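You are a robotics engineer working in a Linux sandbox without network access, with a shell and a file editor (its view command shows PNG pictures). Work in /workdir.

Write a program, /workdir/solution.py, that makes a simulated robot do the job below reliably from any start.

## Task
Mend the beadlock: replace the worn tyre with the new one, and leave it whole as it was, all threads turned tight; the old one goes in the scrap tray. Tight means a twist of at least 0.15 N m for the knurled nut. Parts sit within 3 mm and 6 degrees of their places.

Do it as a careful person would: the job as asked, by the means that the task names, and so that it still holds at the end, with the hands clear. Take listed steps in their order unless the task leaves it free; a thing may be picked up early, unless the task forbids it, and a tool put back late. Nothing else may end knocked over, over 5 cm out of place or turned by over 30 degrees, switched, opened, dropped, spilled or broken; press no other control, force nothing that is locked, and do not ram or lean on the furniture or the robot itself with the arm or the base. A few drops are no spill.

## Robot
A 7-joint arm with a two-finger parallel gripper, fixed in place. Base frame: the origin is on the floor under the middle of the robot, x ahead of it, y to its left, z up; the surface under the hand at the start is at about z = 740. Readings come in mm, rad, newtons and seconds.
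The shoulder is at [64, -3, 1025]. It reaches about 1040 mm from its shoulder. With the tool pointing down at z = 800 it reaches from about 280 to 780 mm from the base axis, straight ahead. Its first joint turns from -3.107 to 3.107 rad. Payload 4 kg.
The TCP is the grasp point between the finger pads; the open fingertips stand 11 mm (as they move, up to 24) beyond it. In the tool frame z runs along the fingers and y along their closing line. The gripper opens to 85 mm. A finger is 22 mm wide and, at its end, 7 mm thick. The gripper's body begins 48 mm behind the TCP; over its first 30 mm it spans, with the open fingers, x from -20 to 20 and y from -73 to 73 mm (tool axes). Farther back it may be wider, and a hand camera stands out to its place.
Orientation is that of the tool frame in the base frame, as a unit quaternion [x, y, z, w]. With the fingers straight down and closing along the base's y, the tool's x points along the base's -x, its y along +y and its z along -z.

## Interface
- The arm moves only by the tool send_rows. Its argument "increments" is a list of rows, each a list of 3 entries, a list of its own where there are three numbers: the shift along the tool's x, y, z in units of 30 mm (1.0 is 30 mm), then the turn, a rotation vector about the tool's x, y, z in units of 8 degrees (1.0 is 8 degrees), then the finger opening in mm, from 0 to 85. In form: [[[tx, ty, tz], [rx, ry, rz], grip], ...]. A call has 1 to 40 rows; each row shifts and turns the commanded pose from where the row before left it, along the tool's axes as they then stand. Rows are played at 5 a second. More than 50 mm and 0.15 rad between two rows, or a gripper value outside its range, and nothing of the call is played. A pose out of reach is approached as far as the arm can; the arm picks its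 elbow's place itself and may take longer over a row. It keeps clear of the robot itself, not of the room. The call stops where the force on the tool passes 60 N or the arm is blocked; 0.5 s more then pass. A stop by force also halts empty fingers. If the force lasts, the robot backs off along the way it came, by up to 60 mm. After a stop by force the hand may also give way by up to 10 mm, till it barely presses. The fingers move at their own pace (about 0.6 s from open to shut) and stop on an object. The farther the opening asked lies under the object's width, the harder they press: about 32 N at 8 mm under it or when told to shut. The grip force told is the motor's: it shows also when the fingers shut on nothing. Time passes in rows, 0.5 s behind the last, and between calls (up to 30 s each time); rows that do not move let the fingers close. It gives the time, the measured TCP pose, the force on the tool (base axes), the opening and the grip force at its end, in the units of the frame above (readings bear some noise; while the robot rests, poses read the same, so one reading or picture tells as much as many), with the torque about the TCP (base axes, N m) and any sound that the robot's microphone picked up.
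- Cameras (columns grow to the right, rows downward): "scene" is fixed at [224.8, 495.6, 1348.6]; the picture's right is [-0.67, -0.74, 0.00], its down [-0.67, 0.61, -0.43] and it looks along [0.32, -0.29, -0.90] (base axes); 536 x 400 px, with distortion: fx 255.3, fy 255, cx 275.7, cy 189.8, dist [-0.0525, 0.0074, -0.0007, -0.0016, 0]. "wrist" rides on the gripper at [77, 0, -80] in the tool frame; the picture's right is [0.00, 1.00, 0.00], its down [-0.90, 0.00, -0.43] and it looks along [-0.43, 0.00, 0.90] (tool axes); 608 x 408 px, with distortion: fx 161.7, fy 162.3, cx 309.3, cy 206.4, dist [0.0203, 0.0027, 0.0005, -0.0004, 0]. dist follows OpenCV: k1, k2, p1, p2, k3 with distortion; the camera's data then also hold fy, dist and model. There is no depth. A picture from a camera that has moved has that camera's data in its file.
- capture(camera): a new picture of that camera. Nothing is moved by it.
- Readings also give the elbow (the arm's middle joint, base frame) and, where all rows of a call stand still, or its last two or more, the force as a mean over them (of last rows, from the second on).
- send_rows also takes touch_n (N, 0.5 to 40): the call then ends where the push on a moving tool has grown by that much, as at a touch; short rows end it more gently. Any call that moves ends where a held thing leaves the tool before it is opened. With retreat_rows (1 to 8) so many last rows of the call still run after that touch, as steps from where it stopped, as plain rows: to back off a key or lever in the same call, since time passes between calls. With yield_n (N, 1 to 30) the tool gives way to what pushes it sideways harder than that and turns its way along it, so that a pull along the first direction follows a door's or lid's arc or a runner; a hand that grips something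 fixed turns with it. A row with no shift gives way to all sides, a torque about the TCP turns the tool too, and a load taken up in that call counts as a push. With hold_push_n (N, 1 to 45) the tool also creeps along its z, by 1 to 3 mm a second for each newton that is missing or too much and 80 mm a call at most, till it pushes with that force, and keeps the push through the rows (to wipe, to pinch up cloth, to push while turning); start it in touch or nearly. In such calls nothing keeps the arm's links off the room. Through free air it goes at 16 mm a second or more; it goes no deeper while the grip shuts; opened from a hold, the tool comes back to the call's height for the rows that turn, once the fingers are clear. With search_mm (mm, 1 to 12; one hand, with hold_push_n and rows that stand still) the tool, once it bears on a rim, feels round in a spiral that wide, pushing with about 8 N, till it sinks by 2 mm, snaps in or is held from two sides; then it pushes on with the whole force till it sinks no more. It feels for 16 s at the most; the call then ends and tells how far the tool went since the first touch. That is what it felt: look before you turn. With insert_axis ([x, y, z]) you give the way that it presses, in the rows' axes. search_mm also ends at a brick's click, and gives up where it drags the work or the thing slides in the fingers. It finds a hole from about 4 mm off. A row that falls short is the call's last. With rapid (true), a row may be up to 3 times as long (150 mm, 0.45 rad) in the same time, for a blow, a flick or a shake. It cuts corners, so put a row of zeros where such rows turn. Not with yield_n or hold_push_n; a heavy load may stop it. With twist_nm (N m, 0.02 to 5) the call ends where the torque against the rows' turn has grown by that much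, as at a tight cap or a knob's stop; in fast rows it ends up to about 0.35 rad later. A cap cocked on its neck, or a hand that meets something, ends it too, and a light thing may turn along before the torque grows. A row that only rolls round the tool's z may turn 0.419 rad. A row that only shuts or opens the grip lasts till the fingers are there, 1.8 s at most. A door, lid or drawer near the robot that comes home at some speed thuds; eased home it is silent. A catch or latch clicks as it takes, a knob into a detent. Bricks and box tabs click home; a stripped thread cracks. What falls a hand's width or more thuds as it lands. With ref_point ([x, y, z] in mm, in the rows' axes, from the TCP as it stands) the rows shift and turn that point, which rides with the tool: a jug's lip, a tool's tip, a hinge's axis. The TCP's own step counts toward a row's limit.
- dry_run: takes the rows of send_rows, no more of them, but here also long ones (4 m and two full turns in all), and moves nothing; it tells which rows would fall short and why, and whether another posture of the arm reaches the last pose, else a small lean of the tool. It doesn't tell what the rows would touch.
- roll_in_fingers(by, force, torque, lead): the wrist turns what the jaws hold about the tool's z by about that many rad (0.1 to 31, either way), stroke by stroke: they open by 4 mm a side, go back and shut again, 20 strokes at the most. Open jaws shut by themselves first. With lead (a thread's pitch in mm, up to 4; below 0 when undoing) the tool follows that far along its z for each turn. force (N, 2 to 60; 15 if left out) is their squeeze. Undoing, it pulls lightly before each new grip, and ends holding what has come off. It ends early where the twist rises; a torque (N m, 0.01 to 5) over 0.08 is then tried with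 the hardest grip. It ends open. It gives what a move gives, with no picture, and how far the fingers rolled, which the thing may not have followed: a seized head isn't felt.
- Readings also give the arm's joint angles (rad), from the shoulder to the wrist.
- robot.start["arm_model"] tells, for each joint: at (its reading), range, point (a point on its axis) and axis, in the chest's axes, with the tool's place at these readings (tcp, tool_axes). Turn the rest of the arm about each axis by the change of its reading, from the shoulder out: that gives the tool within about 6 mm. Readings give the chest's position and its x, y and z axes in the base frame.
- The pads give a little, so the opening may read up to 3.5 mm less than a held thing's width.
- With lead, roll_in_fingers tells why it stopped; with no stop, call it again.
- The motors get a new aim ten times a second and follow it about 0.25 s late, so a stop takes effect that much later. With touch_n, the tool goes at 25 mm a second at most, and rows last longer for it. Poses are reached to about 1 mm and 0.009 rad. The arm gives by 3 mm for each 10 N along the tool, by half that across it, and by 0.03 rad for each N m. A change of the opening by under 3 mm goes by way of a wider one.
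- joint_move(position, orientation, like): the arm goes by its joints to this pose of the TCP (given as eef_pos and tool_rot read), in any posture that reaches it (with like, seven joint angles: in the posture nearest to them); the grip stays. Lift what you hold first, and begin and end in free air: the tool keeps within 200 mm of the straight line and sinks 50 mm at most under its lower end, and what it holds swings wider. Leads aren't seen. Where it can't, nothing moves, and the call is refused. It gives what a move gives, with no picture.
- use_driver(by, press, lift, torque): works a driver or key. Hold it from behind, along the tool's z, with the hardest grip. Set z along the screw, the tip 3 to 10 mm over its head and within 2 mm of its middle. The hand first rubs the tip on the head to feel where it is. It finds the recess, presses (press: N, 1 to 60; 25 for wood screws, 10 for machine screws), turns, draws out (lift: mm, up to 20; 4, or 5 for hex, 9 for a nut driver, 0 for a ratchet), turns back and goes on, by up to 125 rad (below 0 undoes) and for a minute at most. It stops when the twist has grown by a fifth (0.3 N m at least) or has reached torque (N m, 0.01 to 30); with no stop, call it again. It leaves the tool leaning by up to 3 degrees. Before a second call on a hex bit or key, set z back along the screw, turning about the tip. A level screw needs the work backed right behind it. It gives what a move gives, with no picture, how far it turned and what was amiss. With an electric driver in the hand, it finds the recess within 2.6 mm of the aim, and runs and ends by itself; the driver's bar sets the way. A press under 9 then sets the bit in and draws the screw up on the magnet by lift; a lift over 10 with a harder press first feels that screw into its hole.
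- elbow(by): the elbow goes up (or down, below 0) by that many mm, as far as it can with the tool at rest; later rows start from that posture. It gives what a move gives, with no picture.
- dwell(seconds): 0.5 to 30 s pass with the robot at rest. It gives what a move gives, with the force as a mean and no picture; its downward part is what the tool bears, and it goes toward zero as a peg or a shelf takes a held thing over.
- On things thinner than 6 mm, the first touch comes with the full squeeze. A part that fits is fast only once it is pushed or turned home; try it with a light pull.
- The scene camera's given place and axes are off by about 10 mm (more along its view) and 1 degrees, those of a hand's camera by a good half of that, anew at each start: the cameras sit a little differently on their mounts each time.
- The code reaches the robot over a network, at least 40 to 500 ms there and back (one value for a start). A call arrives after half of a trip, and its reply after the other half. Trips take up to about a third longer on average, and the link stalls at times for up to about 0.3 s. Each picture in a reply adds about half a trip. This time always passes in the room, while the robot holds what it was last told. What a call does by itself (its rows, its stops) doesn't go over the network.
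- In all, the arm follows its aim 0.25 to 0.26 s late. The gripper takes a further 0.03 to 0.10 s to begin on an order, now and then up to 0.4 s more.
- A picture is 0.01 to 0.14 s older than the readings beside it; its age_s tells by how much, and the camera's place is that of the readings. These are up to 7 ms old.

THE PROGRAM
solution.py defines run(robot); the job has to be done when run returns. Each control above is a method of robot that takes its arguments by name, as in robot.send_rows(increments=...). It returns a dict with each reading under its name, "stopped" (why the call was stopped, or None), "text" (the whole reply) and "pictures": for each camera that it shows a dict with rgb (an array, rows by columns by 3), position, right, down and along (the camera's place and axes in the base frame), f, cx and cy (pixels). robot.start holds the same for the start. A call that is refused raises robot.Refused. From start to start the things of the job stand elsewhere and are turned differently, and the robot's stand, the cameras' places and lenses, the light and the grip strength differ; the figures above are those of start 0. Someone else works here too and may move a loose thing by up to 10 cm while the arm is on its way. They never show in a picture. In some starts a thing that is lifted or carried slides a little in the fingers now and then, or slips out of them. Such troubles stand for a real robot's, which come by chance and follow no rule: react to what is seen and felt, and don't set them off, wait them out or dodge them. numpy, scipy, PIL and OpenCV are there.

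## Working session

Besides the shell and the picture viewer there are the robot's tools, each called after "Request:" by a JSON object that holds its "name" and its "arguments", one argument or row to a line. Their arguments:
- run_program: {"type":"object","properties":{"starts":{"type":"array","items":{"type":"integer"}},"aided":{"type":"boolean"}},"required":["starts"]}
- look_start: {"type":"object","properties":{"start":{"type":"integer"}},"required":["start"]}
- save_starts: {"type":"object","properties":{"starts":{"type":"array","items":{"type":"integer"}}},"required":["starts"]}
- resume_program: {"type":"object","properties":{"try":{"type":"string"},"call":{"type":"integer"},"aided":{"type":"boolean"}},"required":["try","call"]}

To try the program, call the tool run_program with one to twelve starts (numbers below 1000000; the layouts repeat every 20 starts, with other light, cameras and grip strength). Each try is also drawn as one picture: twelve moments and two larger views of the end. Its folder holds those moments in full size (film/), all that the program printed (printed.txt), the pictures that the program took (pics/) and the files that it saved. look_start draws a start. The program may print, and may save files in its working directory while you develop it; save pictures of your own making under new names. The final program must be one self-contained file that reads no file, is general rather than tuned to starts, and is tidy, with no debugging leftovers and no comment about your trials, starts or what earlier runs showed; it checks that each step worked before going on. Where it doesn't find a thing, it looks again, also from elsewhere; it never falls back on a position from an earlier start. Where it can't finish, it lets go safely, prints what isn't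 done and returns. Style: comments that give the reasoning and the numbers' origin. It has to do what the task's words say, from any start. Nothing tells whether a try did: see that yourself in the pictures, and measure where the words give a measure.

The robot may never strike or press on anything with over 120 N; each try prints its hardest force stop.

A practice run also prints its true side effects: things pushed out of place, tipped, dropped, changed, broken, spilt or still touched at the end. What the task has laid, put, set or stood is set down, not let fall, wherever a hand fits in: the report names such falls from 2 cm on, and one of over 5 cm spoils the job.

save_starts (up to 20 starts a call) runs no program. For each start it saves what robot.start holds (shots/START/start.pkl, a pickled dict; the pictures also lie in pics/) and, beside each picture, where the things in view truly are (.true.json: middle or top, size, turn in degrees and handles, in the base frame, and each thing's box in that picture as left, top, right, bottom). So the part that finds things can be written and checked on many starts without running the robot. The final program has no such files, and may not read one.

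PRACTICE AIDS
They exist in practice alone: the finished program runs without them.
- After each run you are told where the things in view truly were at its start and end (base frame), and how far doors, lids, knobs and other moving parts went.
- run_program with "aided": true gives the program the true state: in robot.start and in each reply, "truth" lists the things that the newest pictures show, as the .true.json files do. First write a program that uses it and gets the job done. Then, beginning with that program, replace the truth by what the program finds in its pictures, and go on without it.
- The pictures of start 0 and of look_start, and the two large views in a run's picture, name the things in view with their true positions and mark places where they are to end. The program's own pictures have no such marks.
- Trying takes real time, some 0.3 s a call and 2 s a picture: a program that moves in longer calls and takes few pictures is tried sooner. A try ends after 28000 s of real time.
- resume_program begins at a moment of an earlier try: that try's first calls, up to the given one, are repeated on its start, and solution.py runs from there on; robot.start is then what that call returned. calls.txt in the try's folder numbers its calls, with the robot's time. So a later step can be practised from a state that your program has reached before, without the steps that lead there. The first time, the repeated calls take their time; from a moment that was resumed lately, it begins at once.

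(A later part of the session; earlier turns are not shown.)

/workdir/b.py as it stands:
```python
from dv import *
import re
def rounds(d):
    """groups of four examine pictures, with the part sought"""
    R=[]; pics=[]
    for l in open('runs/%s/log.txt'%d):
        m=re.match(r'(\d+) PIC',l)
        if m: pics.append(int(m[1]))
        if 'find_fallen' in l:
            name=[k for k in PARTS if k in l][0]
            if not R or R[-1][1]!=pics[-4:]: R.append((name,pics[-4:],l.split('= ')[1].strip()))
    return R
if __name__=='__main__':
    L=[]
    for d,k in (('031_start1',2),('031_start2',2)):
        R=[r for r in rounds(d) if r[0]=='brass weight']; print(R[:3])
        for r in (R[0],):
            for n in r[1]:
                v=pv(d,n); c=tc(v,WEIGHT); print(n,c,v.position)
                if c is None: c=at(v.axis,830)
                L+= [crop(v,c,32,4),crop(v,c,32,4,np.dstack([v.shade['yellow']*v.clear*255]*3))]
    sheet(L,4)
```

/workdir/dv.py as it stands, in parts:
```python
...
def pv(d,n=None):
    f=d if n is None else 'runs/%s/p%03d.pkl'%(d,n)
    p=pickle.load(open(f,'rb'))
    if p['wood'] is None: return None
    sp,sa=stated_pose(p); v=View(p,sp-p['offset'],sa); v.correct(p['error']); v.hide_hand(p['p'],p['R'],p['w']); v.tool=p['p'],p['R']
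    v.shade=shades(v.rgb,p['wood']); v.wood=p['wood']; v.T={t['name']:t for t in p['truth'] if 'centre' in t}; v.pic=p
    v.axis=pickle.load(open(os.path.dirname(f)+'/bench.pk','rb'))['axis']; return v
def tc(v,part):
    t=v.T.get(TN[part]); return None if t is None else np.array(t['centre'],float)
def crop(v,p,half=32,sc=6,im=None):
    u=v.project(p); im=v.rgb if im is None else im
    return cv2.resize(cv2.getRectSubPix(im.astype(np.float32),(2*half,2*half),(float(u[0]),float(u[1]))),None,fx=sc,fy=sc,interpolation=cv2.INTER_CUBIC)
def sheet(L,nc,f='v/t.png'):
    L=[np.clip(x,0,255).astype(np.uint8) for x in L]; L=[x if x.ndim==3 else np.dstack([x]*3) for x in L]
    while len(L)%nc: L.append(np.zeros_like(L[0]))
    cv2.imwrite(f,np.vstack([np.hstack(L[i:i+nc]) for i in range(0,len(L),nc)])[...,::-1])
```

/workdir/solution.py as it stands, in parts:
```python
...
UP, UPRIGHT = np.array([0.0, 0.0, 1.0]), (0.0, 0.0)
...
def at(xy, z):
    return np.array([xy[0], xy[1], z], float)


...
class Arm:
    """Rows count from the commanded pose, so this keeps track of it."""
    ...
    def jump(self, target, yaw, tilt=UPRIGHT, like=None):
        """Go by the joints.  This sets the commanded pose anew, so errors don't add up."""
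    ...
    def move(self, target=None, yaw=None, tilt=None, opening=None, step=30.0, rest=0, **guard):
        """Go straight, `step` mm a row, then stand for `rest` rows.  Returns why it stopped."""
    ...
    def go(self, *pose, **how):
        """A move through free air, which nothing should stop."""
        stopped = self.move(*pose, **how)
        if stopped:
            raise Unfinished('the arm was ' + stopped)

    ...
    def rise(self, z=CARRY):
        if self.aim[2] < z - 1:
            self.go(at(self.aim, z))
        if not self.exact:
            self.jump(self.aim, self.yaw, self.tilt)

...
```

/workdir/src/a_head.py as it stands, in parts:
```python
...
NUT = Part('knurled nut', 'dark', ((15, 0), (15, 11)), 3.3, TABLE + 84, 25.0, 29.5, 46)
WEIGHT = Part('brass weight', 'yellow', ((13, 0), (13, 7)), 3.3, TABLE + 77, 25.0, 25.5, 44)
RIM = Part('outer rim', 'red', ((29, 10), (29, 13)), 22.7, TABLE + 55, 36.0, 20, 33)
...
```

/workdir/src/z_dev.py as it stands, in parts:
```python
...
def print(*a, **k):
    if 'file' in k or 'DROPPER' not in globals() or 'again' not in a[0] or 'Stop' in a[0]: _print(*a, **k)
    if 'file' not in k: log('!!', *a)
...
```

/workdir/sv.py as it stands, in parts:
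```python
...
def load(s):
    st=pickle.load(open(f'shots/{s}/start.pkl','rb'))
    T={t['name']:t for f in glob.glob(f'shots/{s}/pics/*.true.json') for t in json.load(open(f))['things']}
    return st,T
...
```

```bash
cd /workdir; python3 rv.py 032 '*' 40 | grep -v "lies badly" | cut -c1-150
```

```text
== 032_start0
  45 cap true [329, 491, 814] r26 t180 | (328.6,490.9;809.1 tilt 171 az 116) 0.56 0.49 h0.58/0.27
  50 hub cap: a finger met something
  70 cap true [329, 491, 814] r26 t180 | (329.0,490.6;811.2 tilt 170 az -139) 0.54 0.48 h0.73/0.27
  75 hub cap: a finger met something
  95 cap true [329, 491, 814] r26 t180 | (328.7,490.7;811.2 tilt 173 az 20) 0.52 0.49 h0.61/0.27
  100 hub cap: a finger met something
  120 cap true [329, 491, 814] r26 t180 | (328.8,490.5;811.1 tilt 173 az -174) 0.52 0.49 h0.68/0.27
  125 hub cap: a finger met something
  145 cap true [329, 491, 814] r26 t180 | (328.9,490.6;810.9 tilt 174 az 136) 0.52 0.42 h0.48/0.27
  150 hub cap: a finger met something
  170 cap true [329, 491, 814] r26 t180 | (328.7,490.7;811.3 tilt 177 az 36) 0.53 0.49 h0.67/0.27
  206 cap true [300, 409, 746] r112 t180 | (299.9,409.2;743.7 tilt 176 az -68) 0.61 0.70 h0.69/0.27
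  242 cap true [320, 400, 748] r117 t85 | (320.3,399.8;743.0 tilt 92 az 162) 0.76 0.72 h0.29/-0.00
  278 cap true [322, 402, 746] r115 t0 | (321.6,401.4;740.0) 0.75 0.73 h-0.05/0.27
  313 nut true [330, 517, 836] r0 t0 | (330.3,516.8;831.4) 0.44 0.55 
  428 new true [343, 517, 790] r13 t27 | (342.3,517.2;769.1 tilt 23 az 5) 0.60 0.57 
  430 Stopped: the arm was out of reach.  
== 032_start1
  45 cap true [387, -455, 814] r39 t4 | (386.9,-454.9;809.1) 0.63 0.63 h-0.05/0.27
  80 cap true [321, -502, 746] r120 t0 | (321.0,-502.3;740.0) 0.82 0.72 h-0.04/0.27
  115 nut true [236, -426, 745] r181 t180 | (235.7,-426.2;740.0) 0.85 0.76 
  146 wgt true [303, -387, 743] r122 t0 | (302.2,-387.2;740.0) 0.64 0.62 
  177 rim true [431, -420, 829] r17 t61 | (427.3,-423.1;821.9 tilt 60 az 36) 0.59 0.57 
  213 rim true [338, -308, 751] r146 t0 | (337.9,-307.8;740.0) 0.57 0.69 
  254 worn true [449, -512, 780] r88 t16 | (448.6,-512.3;757.1 tilt 14 az 131) 0.54 0.49 
  354 knurled nut: it did not turn tight
  373 nut true [417, -429, 829] r1 t180 | (417.0,-430.2;825.3) 0.48 0.49 
  389 knurled nut: it did not turn tight
  408 nut true [417, -429, 829] r1 t180 | (417.0,-430.2;825.3) 0.47 0.51 
  424 knurled nut: it did not turn tight
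  443 nut true [417, -429, 829] r1 t180 | (417.0,-430.2;825.2) 0.50 0.48 
  459 knurled nut: it did not turn tight
  478 nut true [417, -430, 829] r0 t180 | (417.0,-430.2;825.3) 0.48 0.49 
  494 knurled nut: it did not turn tight
  513 nut true [418, -430, 829] r1 t180 | (417.0,-430.2;825.5) 0.47 0.50 
  529 knurled nut: it did not turn tight
  548 nut true [417, -429, 829] r1 t180 | (417.0,-430.2;825.2) 0.50 0.49 
  564 knurled nut: it did not turn tight
  583 nut true [417, -429, 829] r1 t180 | (417.0,-430.2;825.3) 0.51 0.49 
  599 knurled nut: it did not turn tight
  599 Stopped: the knurled nut failed time and again.  
== 032_start2
  45 cap true [257, 476, 746] r95 t180 | (257.0,475.9;743.2 tilt 179 az -114) 0.60 0.61 h0.63/0.27
  80 cap true [204, 457, 746] r113 t180 | (203.7,456.5;743.2 tilt 179 az -27) 0.62 0.62 h0.70/0.27
  116 cap true [220, 449, 748] r118 t90 | (219.8,448.7;742.9 tilt 90 az 159) 0.72 0.66 h0.11/0.17
  152 cap true [222, 454, 746] r113 t0 | (221.9,454.1;740.0) 0.71 0.68 h-0.07/0.27
  187 nut true [230, 567, 836] r0 t0 | (230.3,566.7;830.8) 0.43 0.53 
  234 wgt true [163, 468, 743] r119 t0 | (163.2,467.9;740.0) 0.66 0.73 
  265 rim true [286, 485, 751] r99 t0 | (286.6,484.8;740.0) 0.42 0.53 
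  321 worn true [352, 656, 784] r151 t29 | (352.1,655.8;760.1 tilt 30 az 5) 0.47 0.48 
  413 rim true [325, 395, 751] r196 t0 | (325.1,394.6;740.0) 0.41 0.15x 0.13x 0.53 0.59 
  460 wgt true [220, 548, 815] r21 t28 | (220.1,547.9;812.6) 0.61 0.54 
  465 brass weight: a finger met something
  485 wgt true [220, 548, 815] r21 t28 | (220.2,547.9;812.7) 0.60 0.56 
  496 brass weight: it stuck on the way up
  525 wgt true [227, 553, 817] r14 t44 | (226.8,553.2;813.9 tilt 50 az -103) 0.46x 0.31x 0.43 0.51 
  560 wgt true [159, 471, 743] r119 t180 | (159.1,470.6;740.0) 0.66 0.70 
  589 wgt true [173, 487, 743] r98 t180 | (173.7,486.6;740.0) 0.65 0.72 
  635 nut true [77, 536, 745] r156 t0 | (77.2,535.4;740.0) 0.75 0.71 
  673 The new tyre is on, the wheel is whole and tight, the worn tyre is in the tray.
== 032_start3
  66 nut true [354, -337, 749] r63 t164 | (354.1,-336.9;740.0) 0.47 0.50 
  101 nut true [303, -325, 745] r114 t180 | (303.0,-325.4;740.0) 0.69 0.68 
  132 wgt true [434, -121, 743] r210 t180 | (434.3,-121.2;740.0) 0.64 0.56 
  214 new true [454, -181, 762] r154 t0 | (452.9,-181.2;740.0) 0.57 0.51 
  290 rim true [501, -334, 751] r84 t180 | 493.9,-357.9;758.0 tilt 68 az 95 0.13x 0.13x 0.20x 0.16 0.22x 
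  290 Stopped: the outer rim was not found.  
== 032_start4
  127 worn true [399, 511, 786] r82 t26 | (399.6,511.3;762.2 tilt 25 az -170) 0.50 0.47 
  137 worn tyre: the jaws closed to 28 mm
  156 worn true [396, 510, 784] r79 t23 | (396.2,509.9;760.5 tilt 22 az -170) 0.49 0.46 
  166 worn tyre: the jaws closed to 28 mm
  185 worn true [394, 510, 783] r77 t21 | (394.1,509.7;759.4 tilt 19 az -172) 0.49 0.48 
  195 worn tyre: the jaws closed to 28 mm
  214 worn true [392, 512, 786] r76 t7 | (392.2,511.7;763.4) 0.48 0.46 
  224 worn tyre: the jaws closed to 28 mm
  243 worn true [391, 514, 786] r77 t7 | (391.6,513.0;762.8 tilt 11 az -162) 0.47 0.45 
  298 new true [174, 496, 762] r159 t0 | (174.5,495.3;740.0) 0.59 0.51 
  347 rim true [276, 372, 751] r109 t0 | (275.8,371.5;740.0) 0.52 0.66 
  410 nut true [305, 456, 813] r28 t1 | (305.5,456.2;808.1) 0.59 0.56 
  415 knurled nut: a finger met something
  435 nut true [305, 456, 813] r28 t1 | (305.5,456.1;808.2) 0.57 0.57 
  440 knurled nut: a finger met something
  460 nut true [305, 456, 813] r28 t1 | (305.6,455.8;808.3) 0.59 0.58 
  465 knurled nut: a finger met something
  485 nut true [305, 456, 813] r28 t1 | (305.4,455.9;808.3) 0.57 0.57 
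  520 nut true [211, 467, 745] r119 t0 | (211.0,466.9;740.0) 0.81 0.82 
  570 cap true [329, 443, 814] r24 t0 | (328.9,443.0;808.5) 0.56 0.47 h-0.09/0.27
  575 hub cap: a finger met something
  595 cap true [329, 443, 814] r24 t0 | (328.9,443.0;808.4) 0.57 0.48 h-0.05/0.27
  600 hub cap: a finger met something
  620 cap true [329, 443, 814] r24 t0 | (329.0,443.1;808.4) 0.58 0.48 h-0.08/0.27
  625 hub cap: a finger met something
  645 cap true [329, 443, 814] r24 t0 | (328.8,443.0;808.2) 0.57 0.48 h-0.02/0.27
  650 hub cap: a finger met something
  670 cap true [329, 443, 814] r24 t0 | (328.8,442.7;808.5) 0.56 0.45 h-0.07/0.27
  675 hub cap: a finger met something
  695 cap true [329, 443, 814] r24 t0 | (328.9,442.9;808.4) 0.56 0.47 h-0.01/0.27
== 032_start5
  45 cap true [432, 483, 814] r34 t2 | (432.2,482.5;809.5) 0.62 0.57 h-0.04/0.27
  80 cap true [430, 397, 746] r120 t0 | (429.9,396.8;740.0) 0.80 0.68 h-0.02/0.27
  132 wgt true [373, 421, 743] r111 t0 | (372.8,421.1;740.0) 0.66 0.66 
  163 rim true [345, 403, 755] r142 t9 | (346.2,403.3;743.7 tilt 9 az -143) 0.53 0.65 
  199 rim true [319, 361, 751] r191 t0 | (319.4,361.1;740.0) 0.52 0.69 
  283 rim true [352, 460, 751] r97 t0 | (352.2,460.4;740.0) 0.52 0.64 
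  346 nut true [297, 559, 745] r140 t180 | (297.1,558.4;740.0) 0.81 0.78 
  367 knurled nut: it did not turn tight
  386 nut true [430, 516, 829] r1 t180 | (430.2,516.7;825.0) 0.51 0.49 
  402 knurled nut: it did not turn tight
  421 nut true [430, 517, 829] r0 t180 | (430.2,516.7;825.3) 0.51 0.49 
  437 knurled nut: it did not turn tight
  456 nut true [430, 517, 829] r0 t180 | (430.2,516.7;824.8) 0.50 0.48 
  472 knurled nut: it did not turn tight
  491 nut true [430, 517, 829] r0 t180 | (430.2,516.7;825.5) 0.51 0.49 
  506 knurled nut: it did not turn tight
  525 nut true [430, 517, 829] r0 t180 | (430.2,516.7;824.9) 0.50 0.51 
  541 knurled nut: it did not turn tight
  560 nut true [431, 516, 829] r1 t180 | (430.2,516.7;825.2) 0.49 0.49 
  576 knurled nut: it did not turn tight
  576 Stopped: the knurled nut failed time and again.  
== 032_start6
  45 cap true [327, 364, 746] r103 t0 | (327.1,363.6;740.0) 0.77 0.66 h-0.06/0.27
  98 wgt true [382, 383, 743] r99 t0 | (382.3,382.8;740.0) 0.71 0.71 
  181 rim true [444, 383, 751] r141 t180 | 336.5,348.4;731.9 tilt 54 az -154 0.19 0.27 0.35 0.24 0.20x 0.15x 0.13x 
  181 Stopped: the outer rim was not found.  
== 032_start7
  66 nut true [330, 567, 836] r1 t0 | (330.7,567.0;831.0) 0.49 0.60 
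  113 wgt true [344, 357, 752] r210 t90 | (344.6,356.8;750.6 tilt 89 az -161) 0.46 0.52 
  142 wgt true [391, 395, 743] r182 t180 | (391.5,395.2;740.0) 0.71 0.61 
  222 new true [120, 608, 762] r215 t0 | (119.6,607.6;740.0) 0.57 0.46 
  298 rim true [273, 519, 751] r75 t180 | 275.0,518.2;736.3 tilt 11 az 133 0.13x 0.13x 0.24 0.17 0.13 
  298 Stopped: the outer rim was not found.  
```

```bash
cd /workdir; cat > c.py <<'EOF'
from b import *
L=[]
def show(d,n,part,h):
    v=pv(d,n); c=tc(v,part); print(d,n,part.name,c,v.T[TN[part]]['tilt'],v.position-c); L.append(cv2.resize(crop(v,c,h,4),(256,256)))
def last(d,nm,upto): return [r for r in rounds(d) if r[0]==nm and r[1][-1]<=upto]
for n in last('032_start6','outer rim',181)[2][1]: show('032_start6',n,RIM,44)
for n in last('032_start7','outer rim',298)[-2][1][:2]: show('032_start7',n,RIM,32)
for n in last('032_start5','outer rim',283)[-1][1][:2]: show('032_start5',n,RIM,44)
for n in last('032_start5','knurled nut',346)[-1][1][:2]: show('032_start5',n,NUT,28)
for n in last('032_start4','knurled nut',520)[-1][1][:2]: show('032_start4',n,NUT,28)
for n in last('032_start2','brass weight',560)[-1][1][:2]: show('032_start2',n,WEIGHT,28)
for n in last('032_start2','brass weight',234)[-1][1][:2]: show('032_start2',n,WEIGHT,28)
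sheet(L,4)
EOF
python3 c.py; sed -n '/^428 PIC/,$p' runs/032_start0/log.txt | cut -c1-230;  sed -n '/^346 PIC/,/^367/p' runs/032_start5/log.txt | cut -c1-200 | tail -16
```

```text
032_start6 147 outer rim [444. 383. 751.] 180 [-181.33 -163.84  245.94]
032_start6 149 outer rim [444. 383. 751.] 180 [-110.6   -50.77  246.85]
032_start6 151 outer rim [444. 383. 751.] 180 [-223.77   18.53  247.66]
032_start6 153 outer rim [444. 383. 751.] 180 [-293.13  -92.88  247.16]
032_start7 283 outer rim [273. 519. 751.] 180 [-187.3    31.88  249.4 ]
032_start7 285 outer rim [273. 519. 751.] 180 [-167.14  171.15  249.7 ]
032_start5 277 outer rim [352. 460. 751.] 0 [-77.96  21.8  158.56]
032_start5 279 outer rim [352. 460. 751.] 0 [ 23.02  82.85 158.22]
032_start5 340 knurled nut [297. 559. 745.] 180 [-69.71 -49.97 132.54]
032_start5 342 knurled nut [297. 559. 745.] 180 [-46.94  67.75 134.62]
032_start4 514 knurled nut [211. 467. 745.] 0 [ 71.76 -59.55 173.7 ]
032_start4 516 knurled nut [211. 467. 745.] 0 [ 58.16  70.92 172.49]
032_start2 554 brass weight [159. 471. 743.] 180 [-70.31 -58.86 184.09]
032_start2 556 brass weight [159. 471. 743.] 180 [-58.71  69.01 184.2 ]
032_start2 228 brass weight [163. 468. 743.] 0 [-90.07  -9.05 182.79]
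032_start2 230 brass weight [163. 468. 743.] 0 [ -6.5   88.96 182.11]
428 PIC inn[330,517,772] y0 t0 new[343,517,790] y78 t27 rim[258,352,751] y-1 t0 wgt[227,577,743] y41 t0 nut[387,408,745] y81 t0 cap[322,402,746] y53 t0 worn[506,574,766] y10 t0 tray[503,573,753] y35 t0
     find_fallen new tyre = (342.3,517.2;769.1 tilt 23 az 5) 0.57 (6.3s)
     examine new tyre = (342.3,517.2;769.1 tilt 23 az 5) (13.5s)
!! new tyre: it lies badly; laying it flat
     best_yaw new tyre (342.3,517.2;769.1 tilt 23 az 5) = 1.23 
429 t1083 send 2r g85  -> 342.2 501.1 956.0 y-1.60 F 0.9 -0.1 0.5 w85.2 
430 t1088 send 23r g48  -> 455.8 497.8 956.3 y1.02 F -0.1 -0.2 -1.0 w48.4 out of reach, approached as far as the arm can: row 20 (row 20: joint 4, 6 at its end (1 is at the shoulder); short by 5.0 mm and 0.122 rad)
!! Stopped: the arm was out of reach.  Not done: put on the new tyre, put on the outer rim, put on the brass weight, put on the knurled nut, put on the hub cap.
431 t1090 send 3r g62  -> 455.7 497.8 956.2 y1.02 F 0.3 -0.0 0.1 w62.4 
432 t1091 join  -> 455.5 497.4 955.5 y1.02 F 0.7 -0.1 0.2 w62.4 
353 t932 send 4r g0  -> 295.5 560.9 904.8 y-1.22 F 0.1 -0.5 -0.6 w29.9 
354 t935 send 7r g0  -> 429.6 515.4 905.7 y-0.61 F 0.4 -0.0 -0.0 w29.9 
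355 t936 send 3r g0  -> 431.1 516.5 876.7 y-0.62 F 0.4 0.0 0.6 w29.9 
356 t940 send 15r g0 touch_n=5.0 -> 431.0 516.9 849.3 y-0.61 F -0.7 -0.6 3.5 w29.9 
     set_down (430.2,516.7;830.5) -0.61 851.00 = -6.70 
357 t1003 roll {'by': 31, 'force': 30, 'lead': np.int64(1), 'torque': 0.33} -> 430.7 516.5 848.8 y-2.19 F 0.2 -0.1 -0.1 w44.5 fingers rolled: 14.137 / strokes: 6
358 t1064 roll {'by': 31, 'force': 30, 'lead': np.int64(1), 'torque': 0.33} -> 430.7 517.0 848.9 y-2.19 F -0.3 0.2 0.1 w44.5 fingers rolled: 12.566 / strokes: 5
359 t1125 roll {'by': 31, 'force': 30, 'lead': np.int64(1), 'torque': 0.33} -> 429.3 517.8 849.0 y-2.19 F 0.3 0.0 0.1 w44.5 fingers rolled: 12.566 / strokes: 5
360 t1186 roll {'by': 31, 'force': 30, 'lead': np.int64(1), 'torque': 0.33} -> 429.1 516.7 848.4 y-2.02 F -0.1 -0.2 0.1 w44.5 fingers rolled: 12.392 / strokes: 5
361 t1245 roll {'by': 31, 'force': 30, 'lead': np.int64(1), 'torque': 0.33} -> 429.4 516.3 849.0 y-2.03 F -0.1 0.2 -0.1 w44.5 fingers rolled: 12.566 / strokes: 5
362 t1304 roll {'by': 31, 'force': 30, 'lead': np.int64(1), 'torque': 0.33} -> 429.7 516.8 849.7 y-2.04 F 0.0 -0.0 0.3 w44.5 fingers rolled: 12.566 / strokes: 5
363 t1365 roll {'by': 31, 'force': 30, 'lead': np.int64(1), 'torque': 0.33} -> 429.6 516.7 851.0 y-2.04 F 0.1 0.2 -0.1 w44.5 fingers rolled: 12.566 / strokes: 5
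364 t1366 send 3r g46  -> 429.6 516.7 851.0 y-2.04 F 0.0 0.1 -0.1 w46.1 
365 t1368 send 3r g46  -> 427.7 518.6 895.8 y-2.04 F 0.1 -0.1 -0.2 w46.1 
366 t1369 send 1r g46  -> 427.5 517.2 904.5 y-2.04 F -0.4 -0.5 -0.6 w46.1 
367 t1370 join  -> 428.8 517.8 905.1 y-2.04 F -0.6 -0.2 -0.2 w46.1 
```

View /workdir/v/t.png

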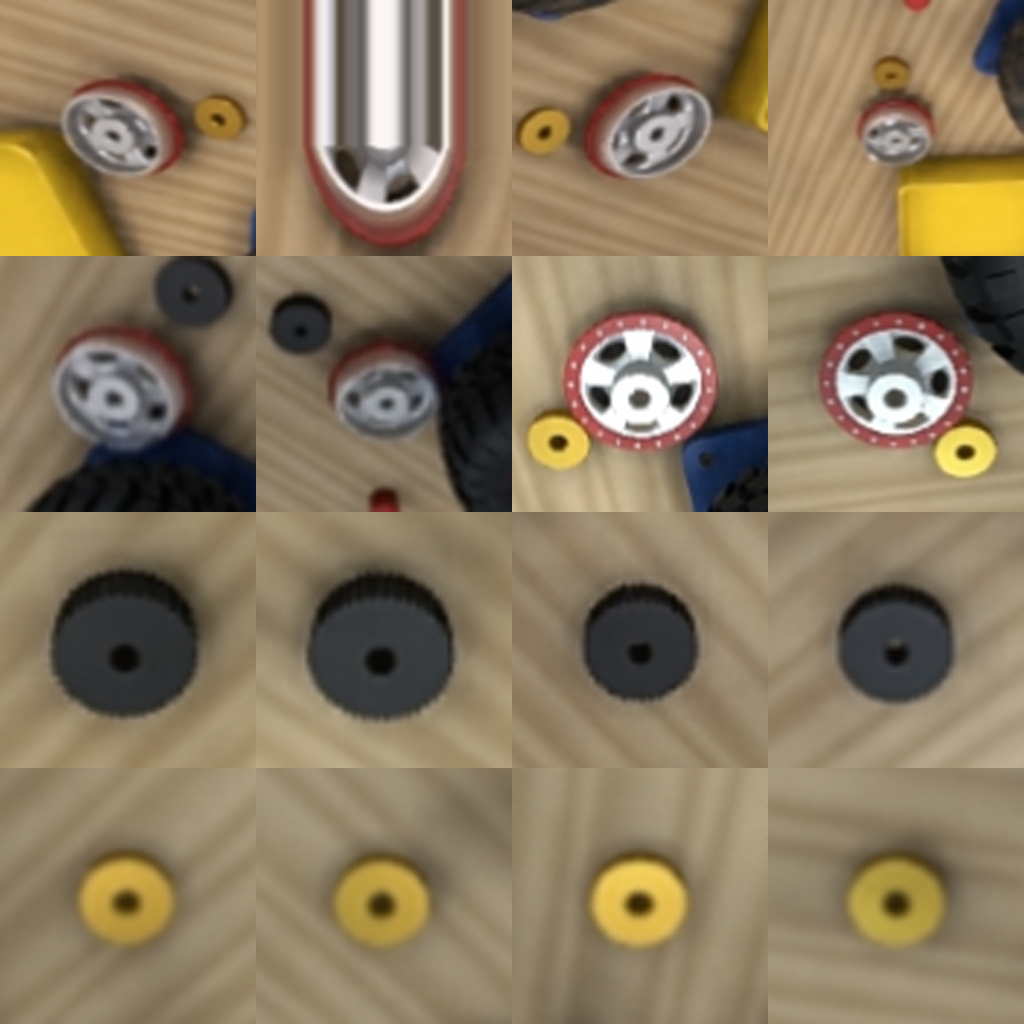

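```bash
cd /workdir; cat src/x_exp2.py; cat > c.py <<'EOF'
import pickle,numpy as np,cv2
L=[]
for s in (0,3):
    b=pickle.load(open('runs/032_start%d/bench.pk'%s,'rb')); print(b['axis'])
    im=np.dstack([b['bare']*200,(b['top']>740)*200,b['leaflet']*255]).astype(np.uint8); L.append(cv2.resize(im,None,fx=3,fy=3,interpolation=0)[::-1])
L.append(cv2.resize(cv2.imread('start0/pics/000_scene.png'),(688,513)))
cv2.imwrite('v/t.png',np.hstack(L))
EOF
python3 c.py
```

```text
def run(robot):
    job = Job(robot); arm = job.arm; arm.opening = 0.0
    z = arm.position[2]
    arm.move(arm.aim + 12 * UP, step=1.5, touch_n=8); arm.go(rest=3); job.eye.look()
    if arm.position[2] > z + 9: return
    arm.go(at(arm.aim, z), rest=2)
    arm.roll(7); job.eye.look()
    for _ in range(2):
        if 'come off' in arm.roll(-31): break
    job.eye.look()
[330.25385909 516.80112369]
[ 416.79661234 -330.25486109]
```

View /workdir/v/t.png

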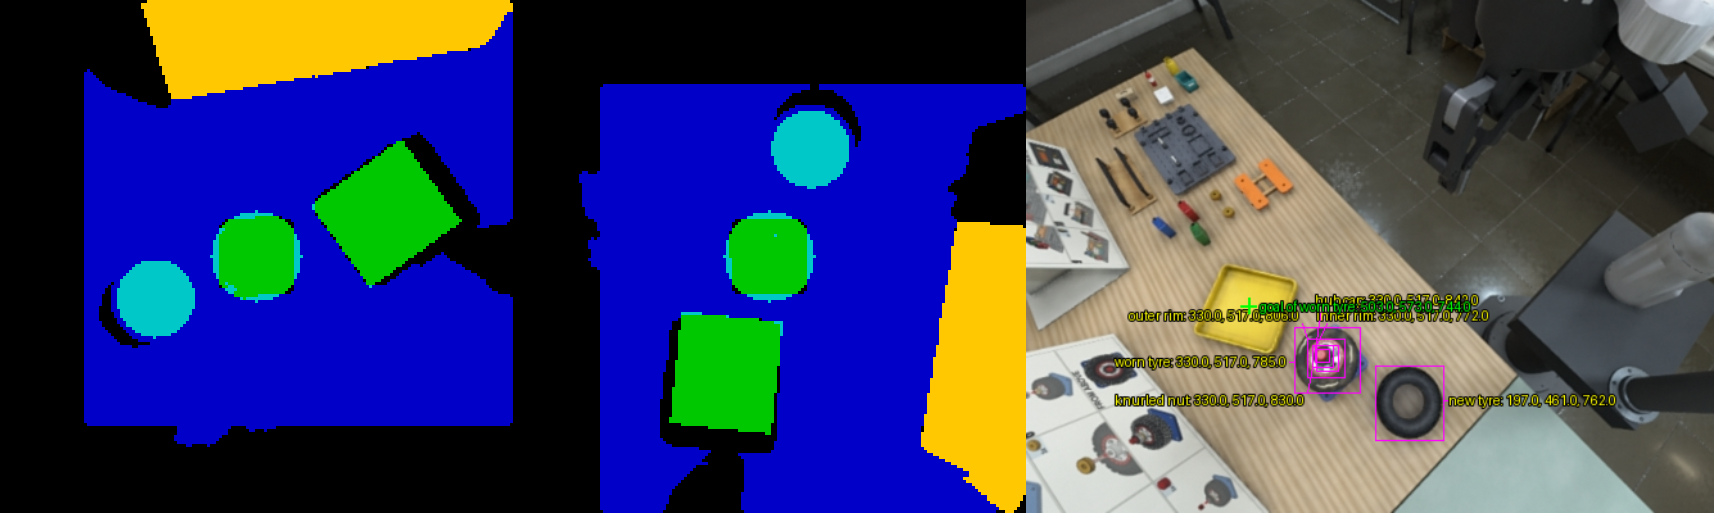

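```bash
cd /workdir; cat > src/x_exp3.py <<'EOF'

def run(robot):
    arm = Arm(robot); xy = np.array([430., 380.])
    arm.jump(at(xy, 930), 0.0, like=[0.8, 0.6, 0, 1.3, 0, 1.2, -0.8]); arm.go(opening=30, rest=3)
    for yaw, pitches in ((0.0, (0, 60, 70, 75, 80, 85)), (np.pi, (-35, -45, -55, -65))):
        arm.go(at(xy, 900), yaw, UPRIGHT)
        for p in pitches:
            arm.go(at(xy, 850), yaw, (0, np.radians(p)))
            s = arm.move(at(xy, 735), step=4, touch_n=5)
            print(p, 'z %.1f' % arm.position[2], 'F', np.round(arm.force, 1), 'lever', np.round(robot.dwell(seconds=0.5)['torque'], 2), s and s[:40])
            arm.rise(850)
    arm.go(at(xy, 930), None, UPRIGHT)
EOF
cat src/[a-d]_*.py src/x_exp3.py > solution.py
```

```text
(no output)
```

Request:
{"name": "run_program", "arguments": {
  "starts": [0],
  "aided": true
}}

```text
start 0: the program ran to its end; ended at 128 s after 55 calls; force stops 0; side effects: none; picture: runs/033_start0/film.png
truly, at the start (base frame, mm): inner rim middle [330.0, 517.0, 772.0], turned 0.0 degrees; new tyre middle [197.0, 461.0, 762.0], turned 83.0 degrees; outer rim middle [330.0, 517.0, 806.0], turned 0.0 degrees; knurled nut middle [330.0, 517.0, 830.0], turned 0.0 degrees; hub cap middle [330.0, 517.0, 842.0], turned 0.0 degrees; worn tyre middle [330.0, 517.0, 785.0], turned 0.0 degrees; scrap tray top [503.0, 573.0, 744.0], turned 35.0 degrees
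truly, at the end (base frame, mm): inner rim middle [330.0, 517.0, 772.0], turned 0.0 degrees; new tyre middle [197.0, 461.0, 762.0], turned 83.0 degrees; outer rim middle [330.0, 517.0, 806.0], turned 0.0 degrees; brass hub weight middle [330.0, 517.0, 820.0], turned 0.0 degrees; knurled nut middle [330.0, 517.0, 830.0], turned 0.0 degrees; hub cap middle [330.0, 517.0, 842.0], turned 0.0 degrees; worn tyre middle [330.0, 517.0, 785.0], turned 0.0 degrees; scrap tray top [503.0, 573.0, 744.0], turned 35.0 degrees; scrap tray middle [503.0, 573.0, 753.0], turned 35.0 degrees; sand ladder middle [720.0, 371.0, 752.0], turned 0.0 degrees; sand ladder middle [720.0, 433.0, 752.0], turned 0.0 degrees; ladder rest middle [720.0, 402.0, 745.0], turned 0.0 degrees; thumb nut middle [707.0, 497.0, 748.0], turned 0.0 degrees; green jerry can middle [694.0, 567.0, 764.0], turned -7.0 degrees; thumb nut middle [765.0, 497.0, 748.0], turned 0.0 degrees; red jerry can middle [760.0, 560.0, 764.0], turned 4.0 degrees
0 z 763.5 F [ 1.1 -0.3  0.6] lever [-0.02  0.03  0.02] stopped in row 24: the force on the tool
60 z 761.2 F [-1.6  0.5  1.5] lever [ 0.    0.02 -0.04] stopped in row 25: the force on the tool
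70 z 760.7 F [-0.2 -0.3  0.1] lever [-0.02  0.03 -0.02] stopped in row 25: the force on the tool
75 z 769.7 F [ 0.1  0.6 -0.8] lever [-0.01  0.02 -0.01] stopped in row 23: the force on the tool
80 z 777.4 F [ 0.  -0.9  1.8] lever [0.01 0.07 0.  ] stopped in row 21: the force on the tool
85 z 785.4 F [ 0.5 -0.3 -0.2] lever [ 0.01  0.   -0.05] stopped in row 18: the force on the tool
-35 z 765.7 F [ 0.3 -0.1  1.4] lever [ 0.01  0.03 -0.01] stopped in row 24: the force on the tool
-45 z 764.3 F [0.9 0.3 0.7] lever [ 0.01 -0.03  0.  ] stopped in row 24: the force on the tool
-55 z 762.4 F [ 0.4 -0.6  0.5] lever [0.02 0.04 0.01] stopped in row 25: the force on the tool
-65 z 782.8 F [-0.9 -0.1  1.4] lever [-0.01  0.15  0.07] stopped in row 19: the force on the tool
```

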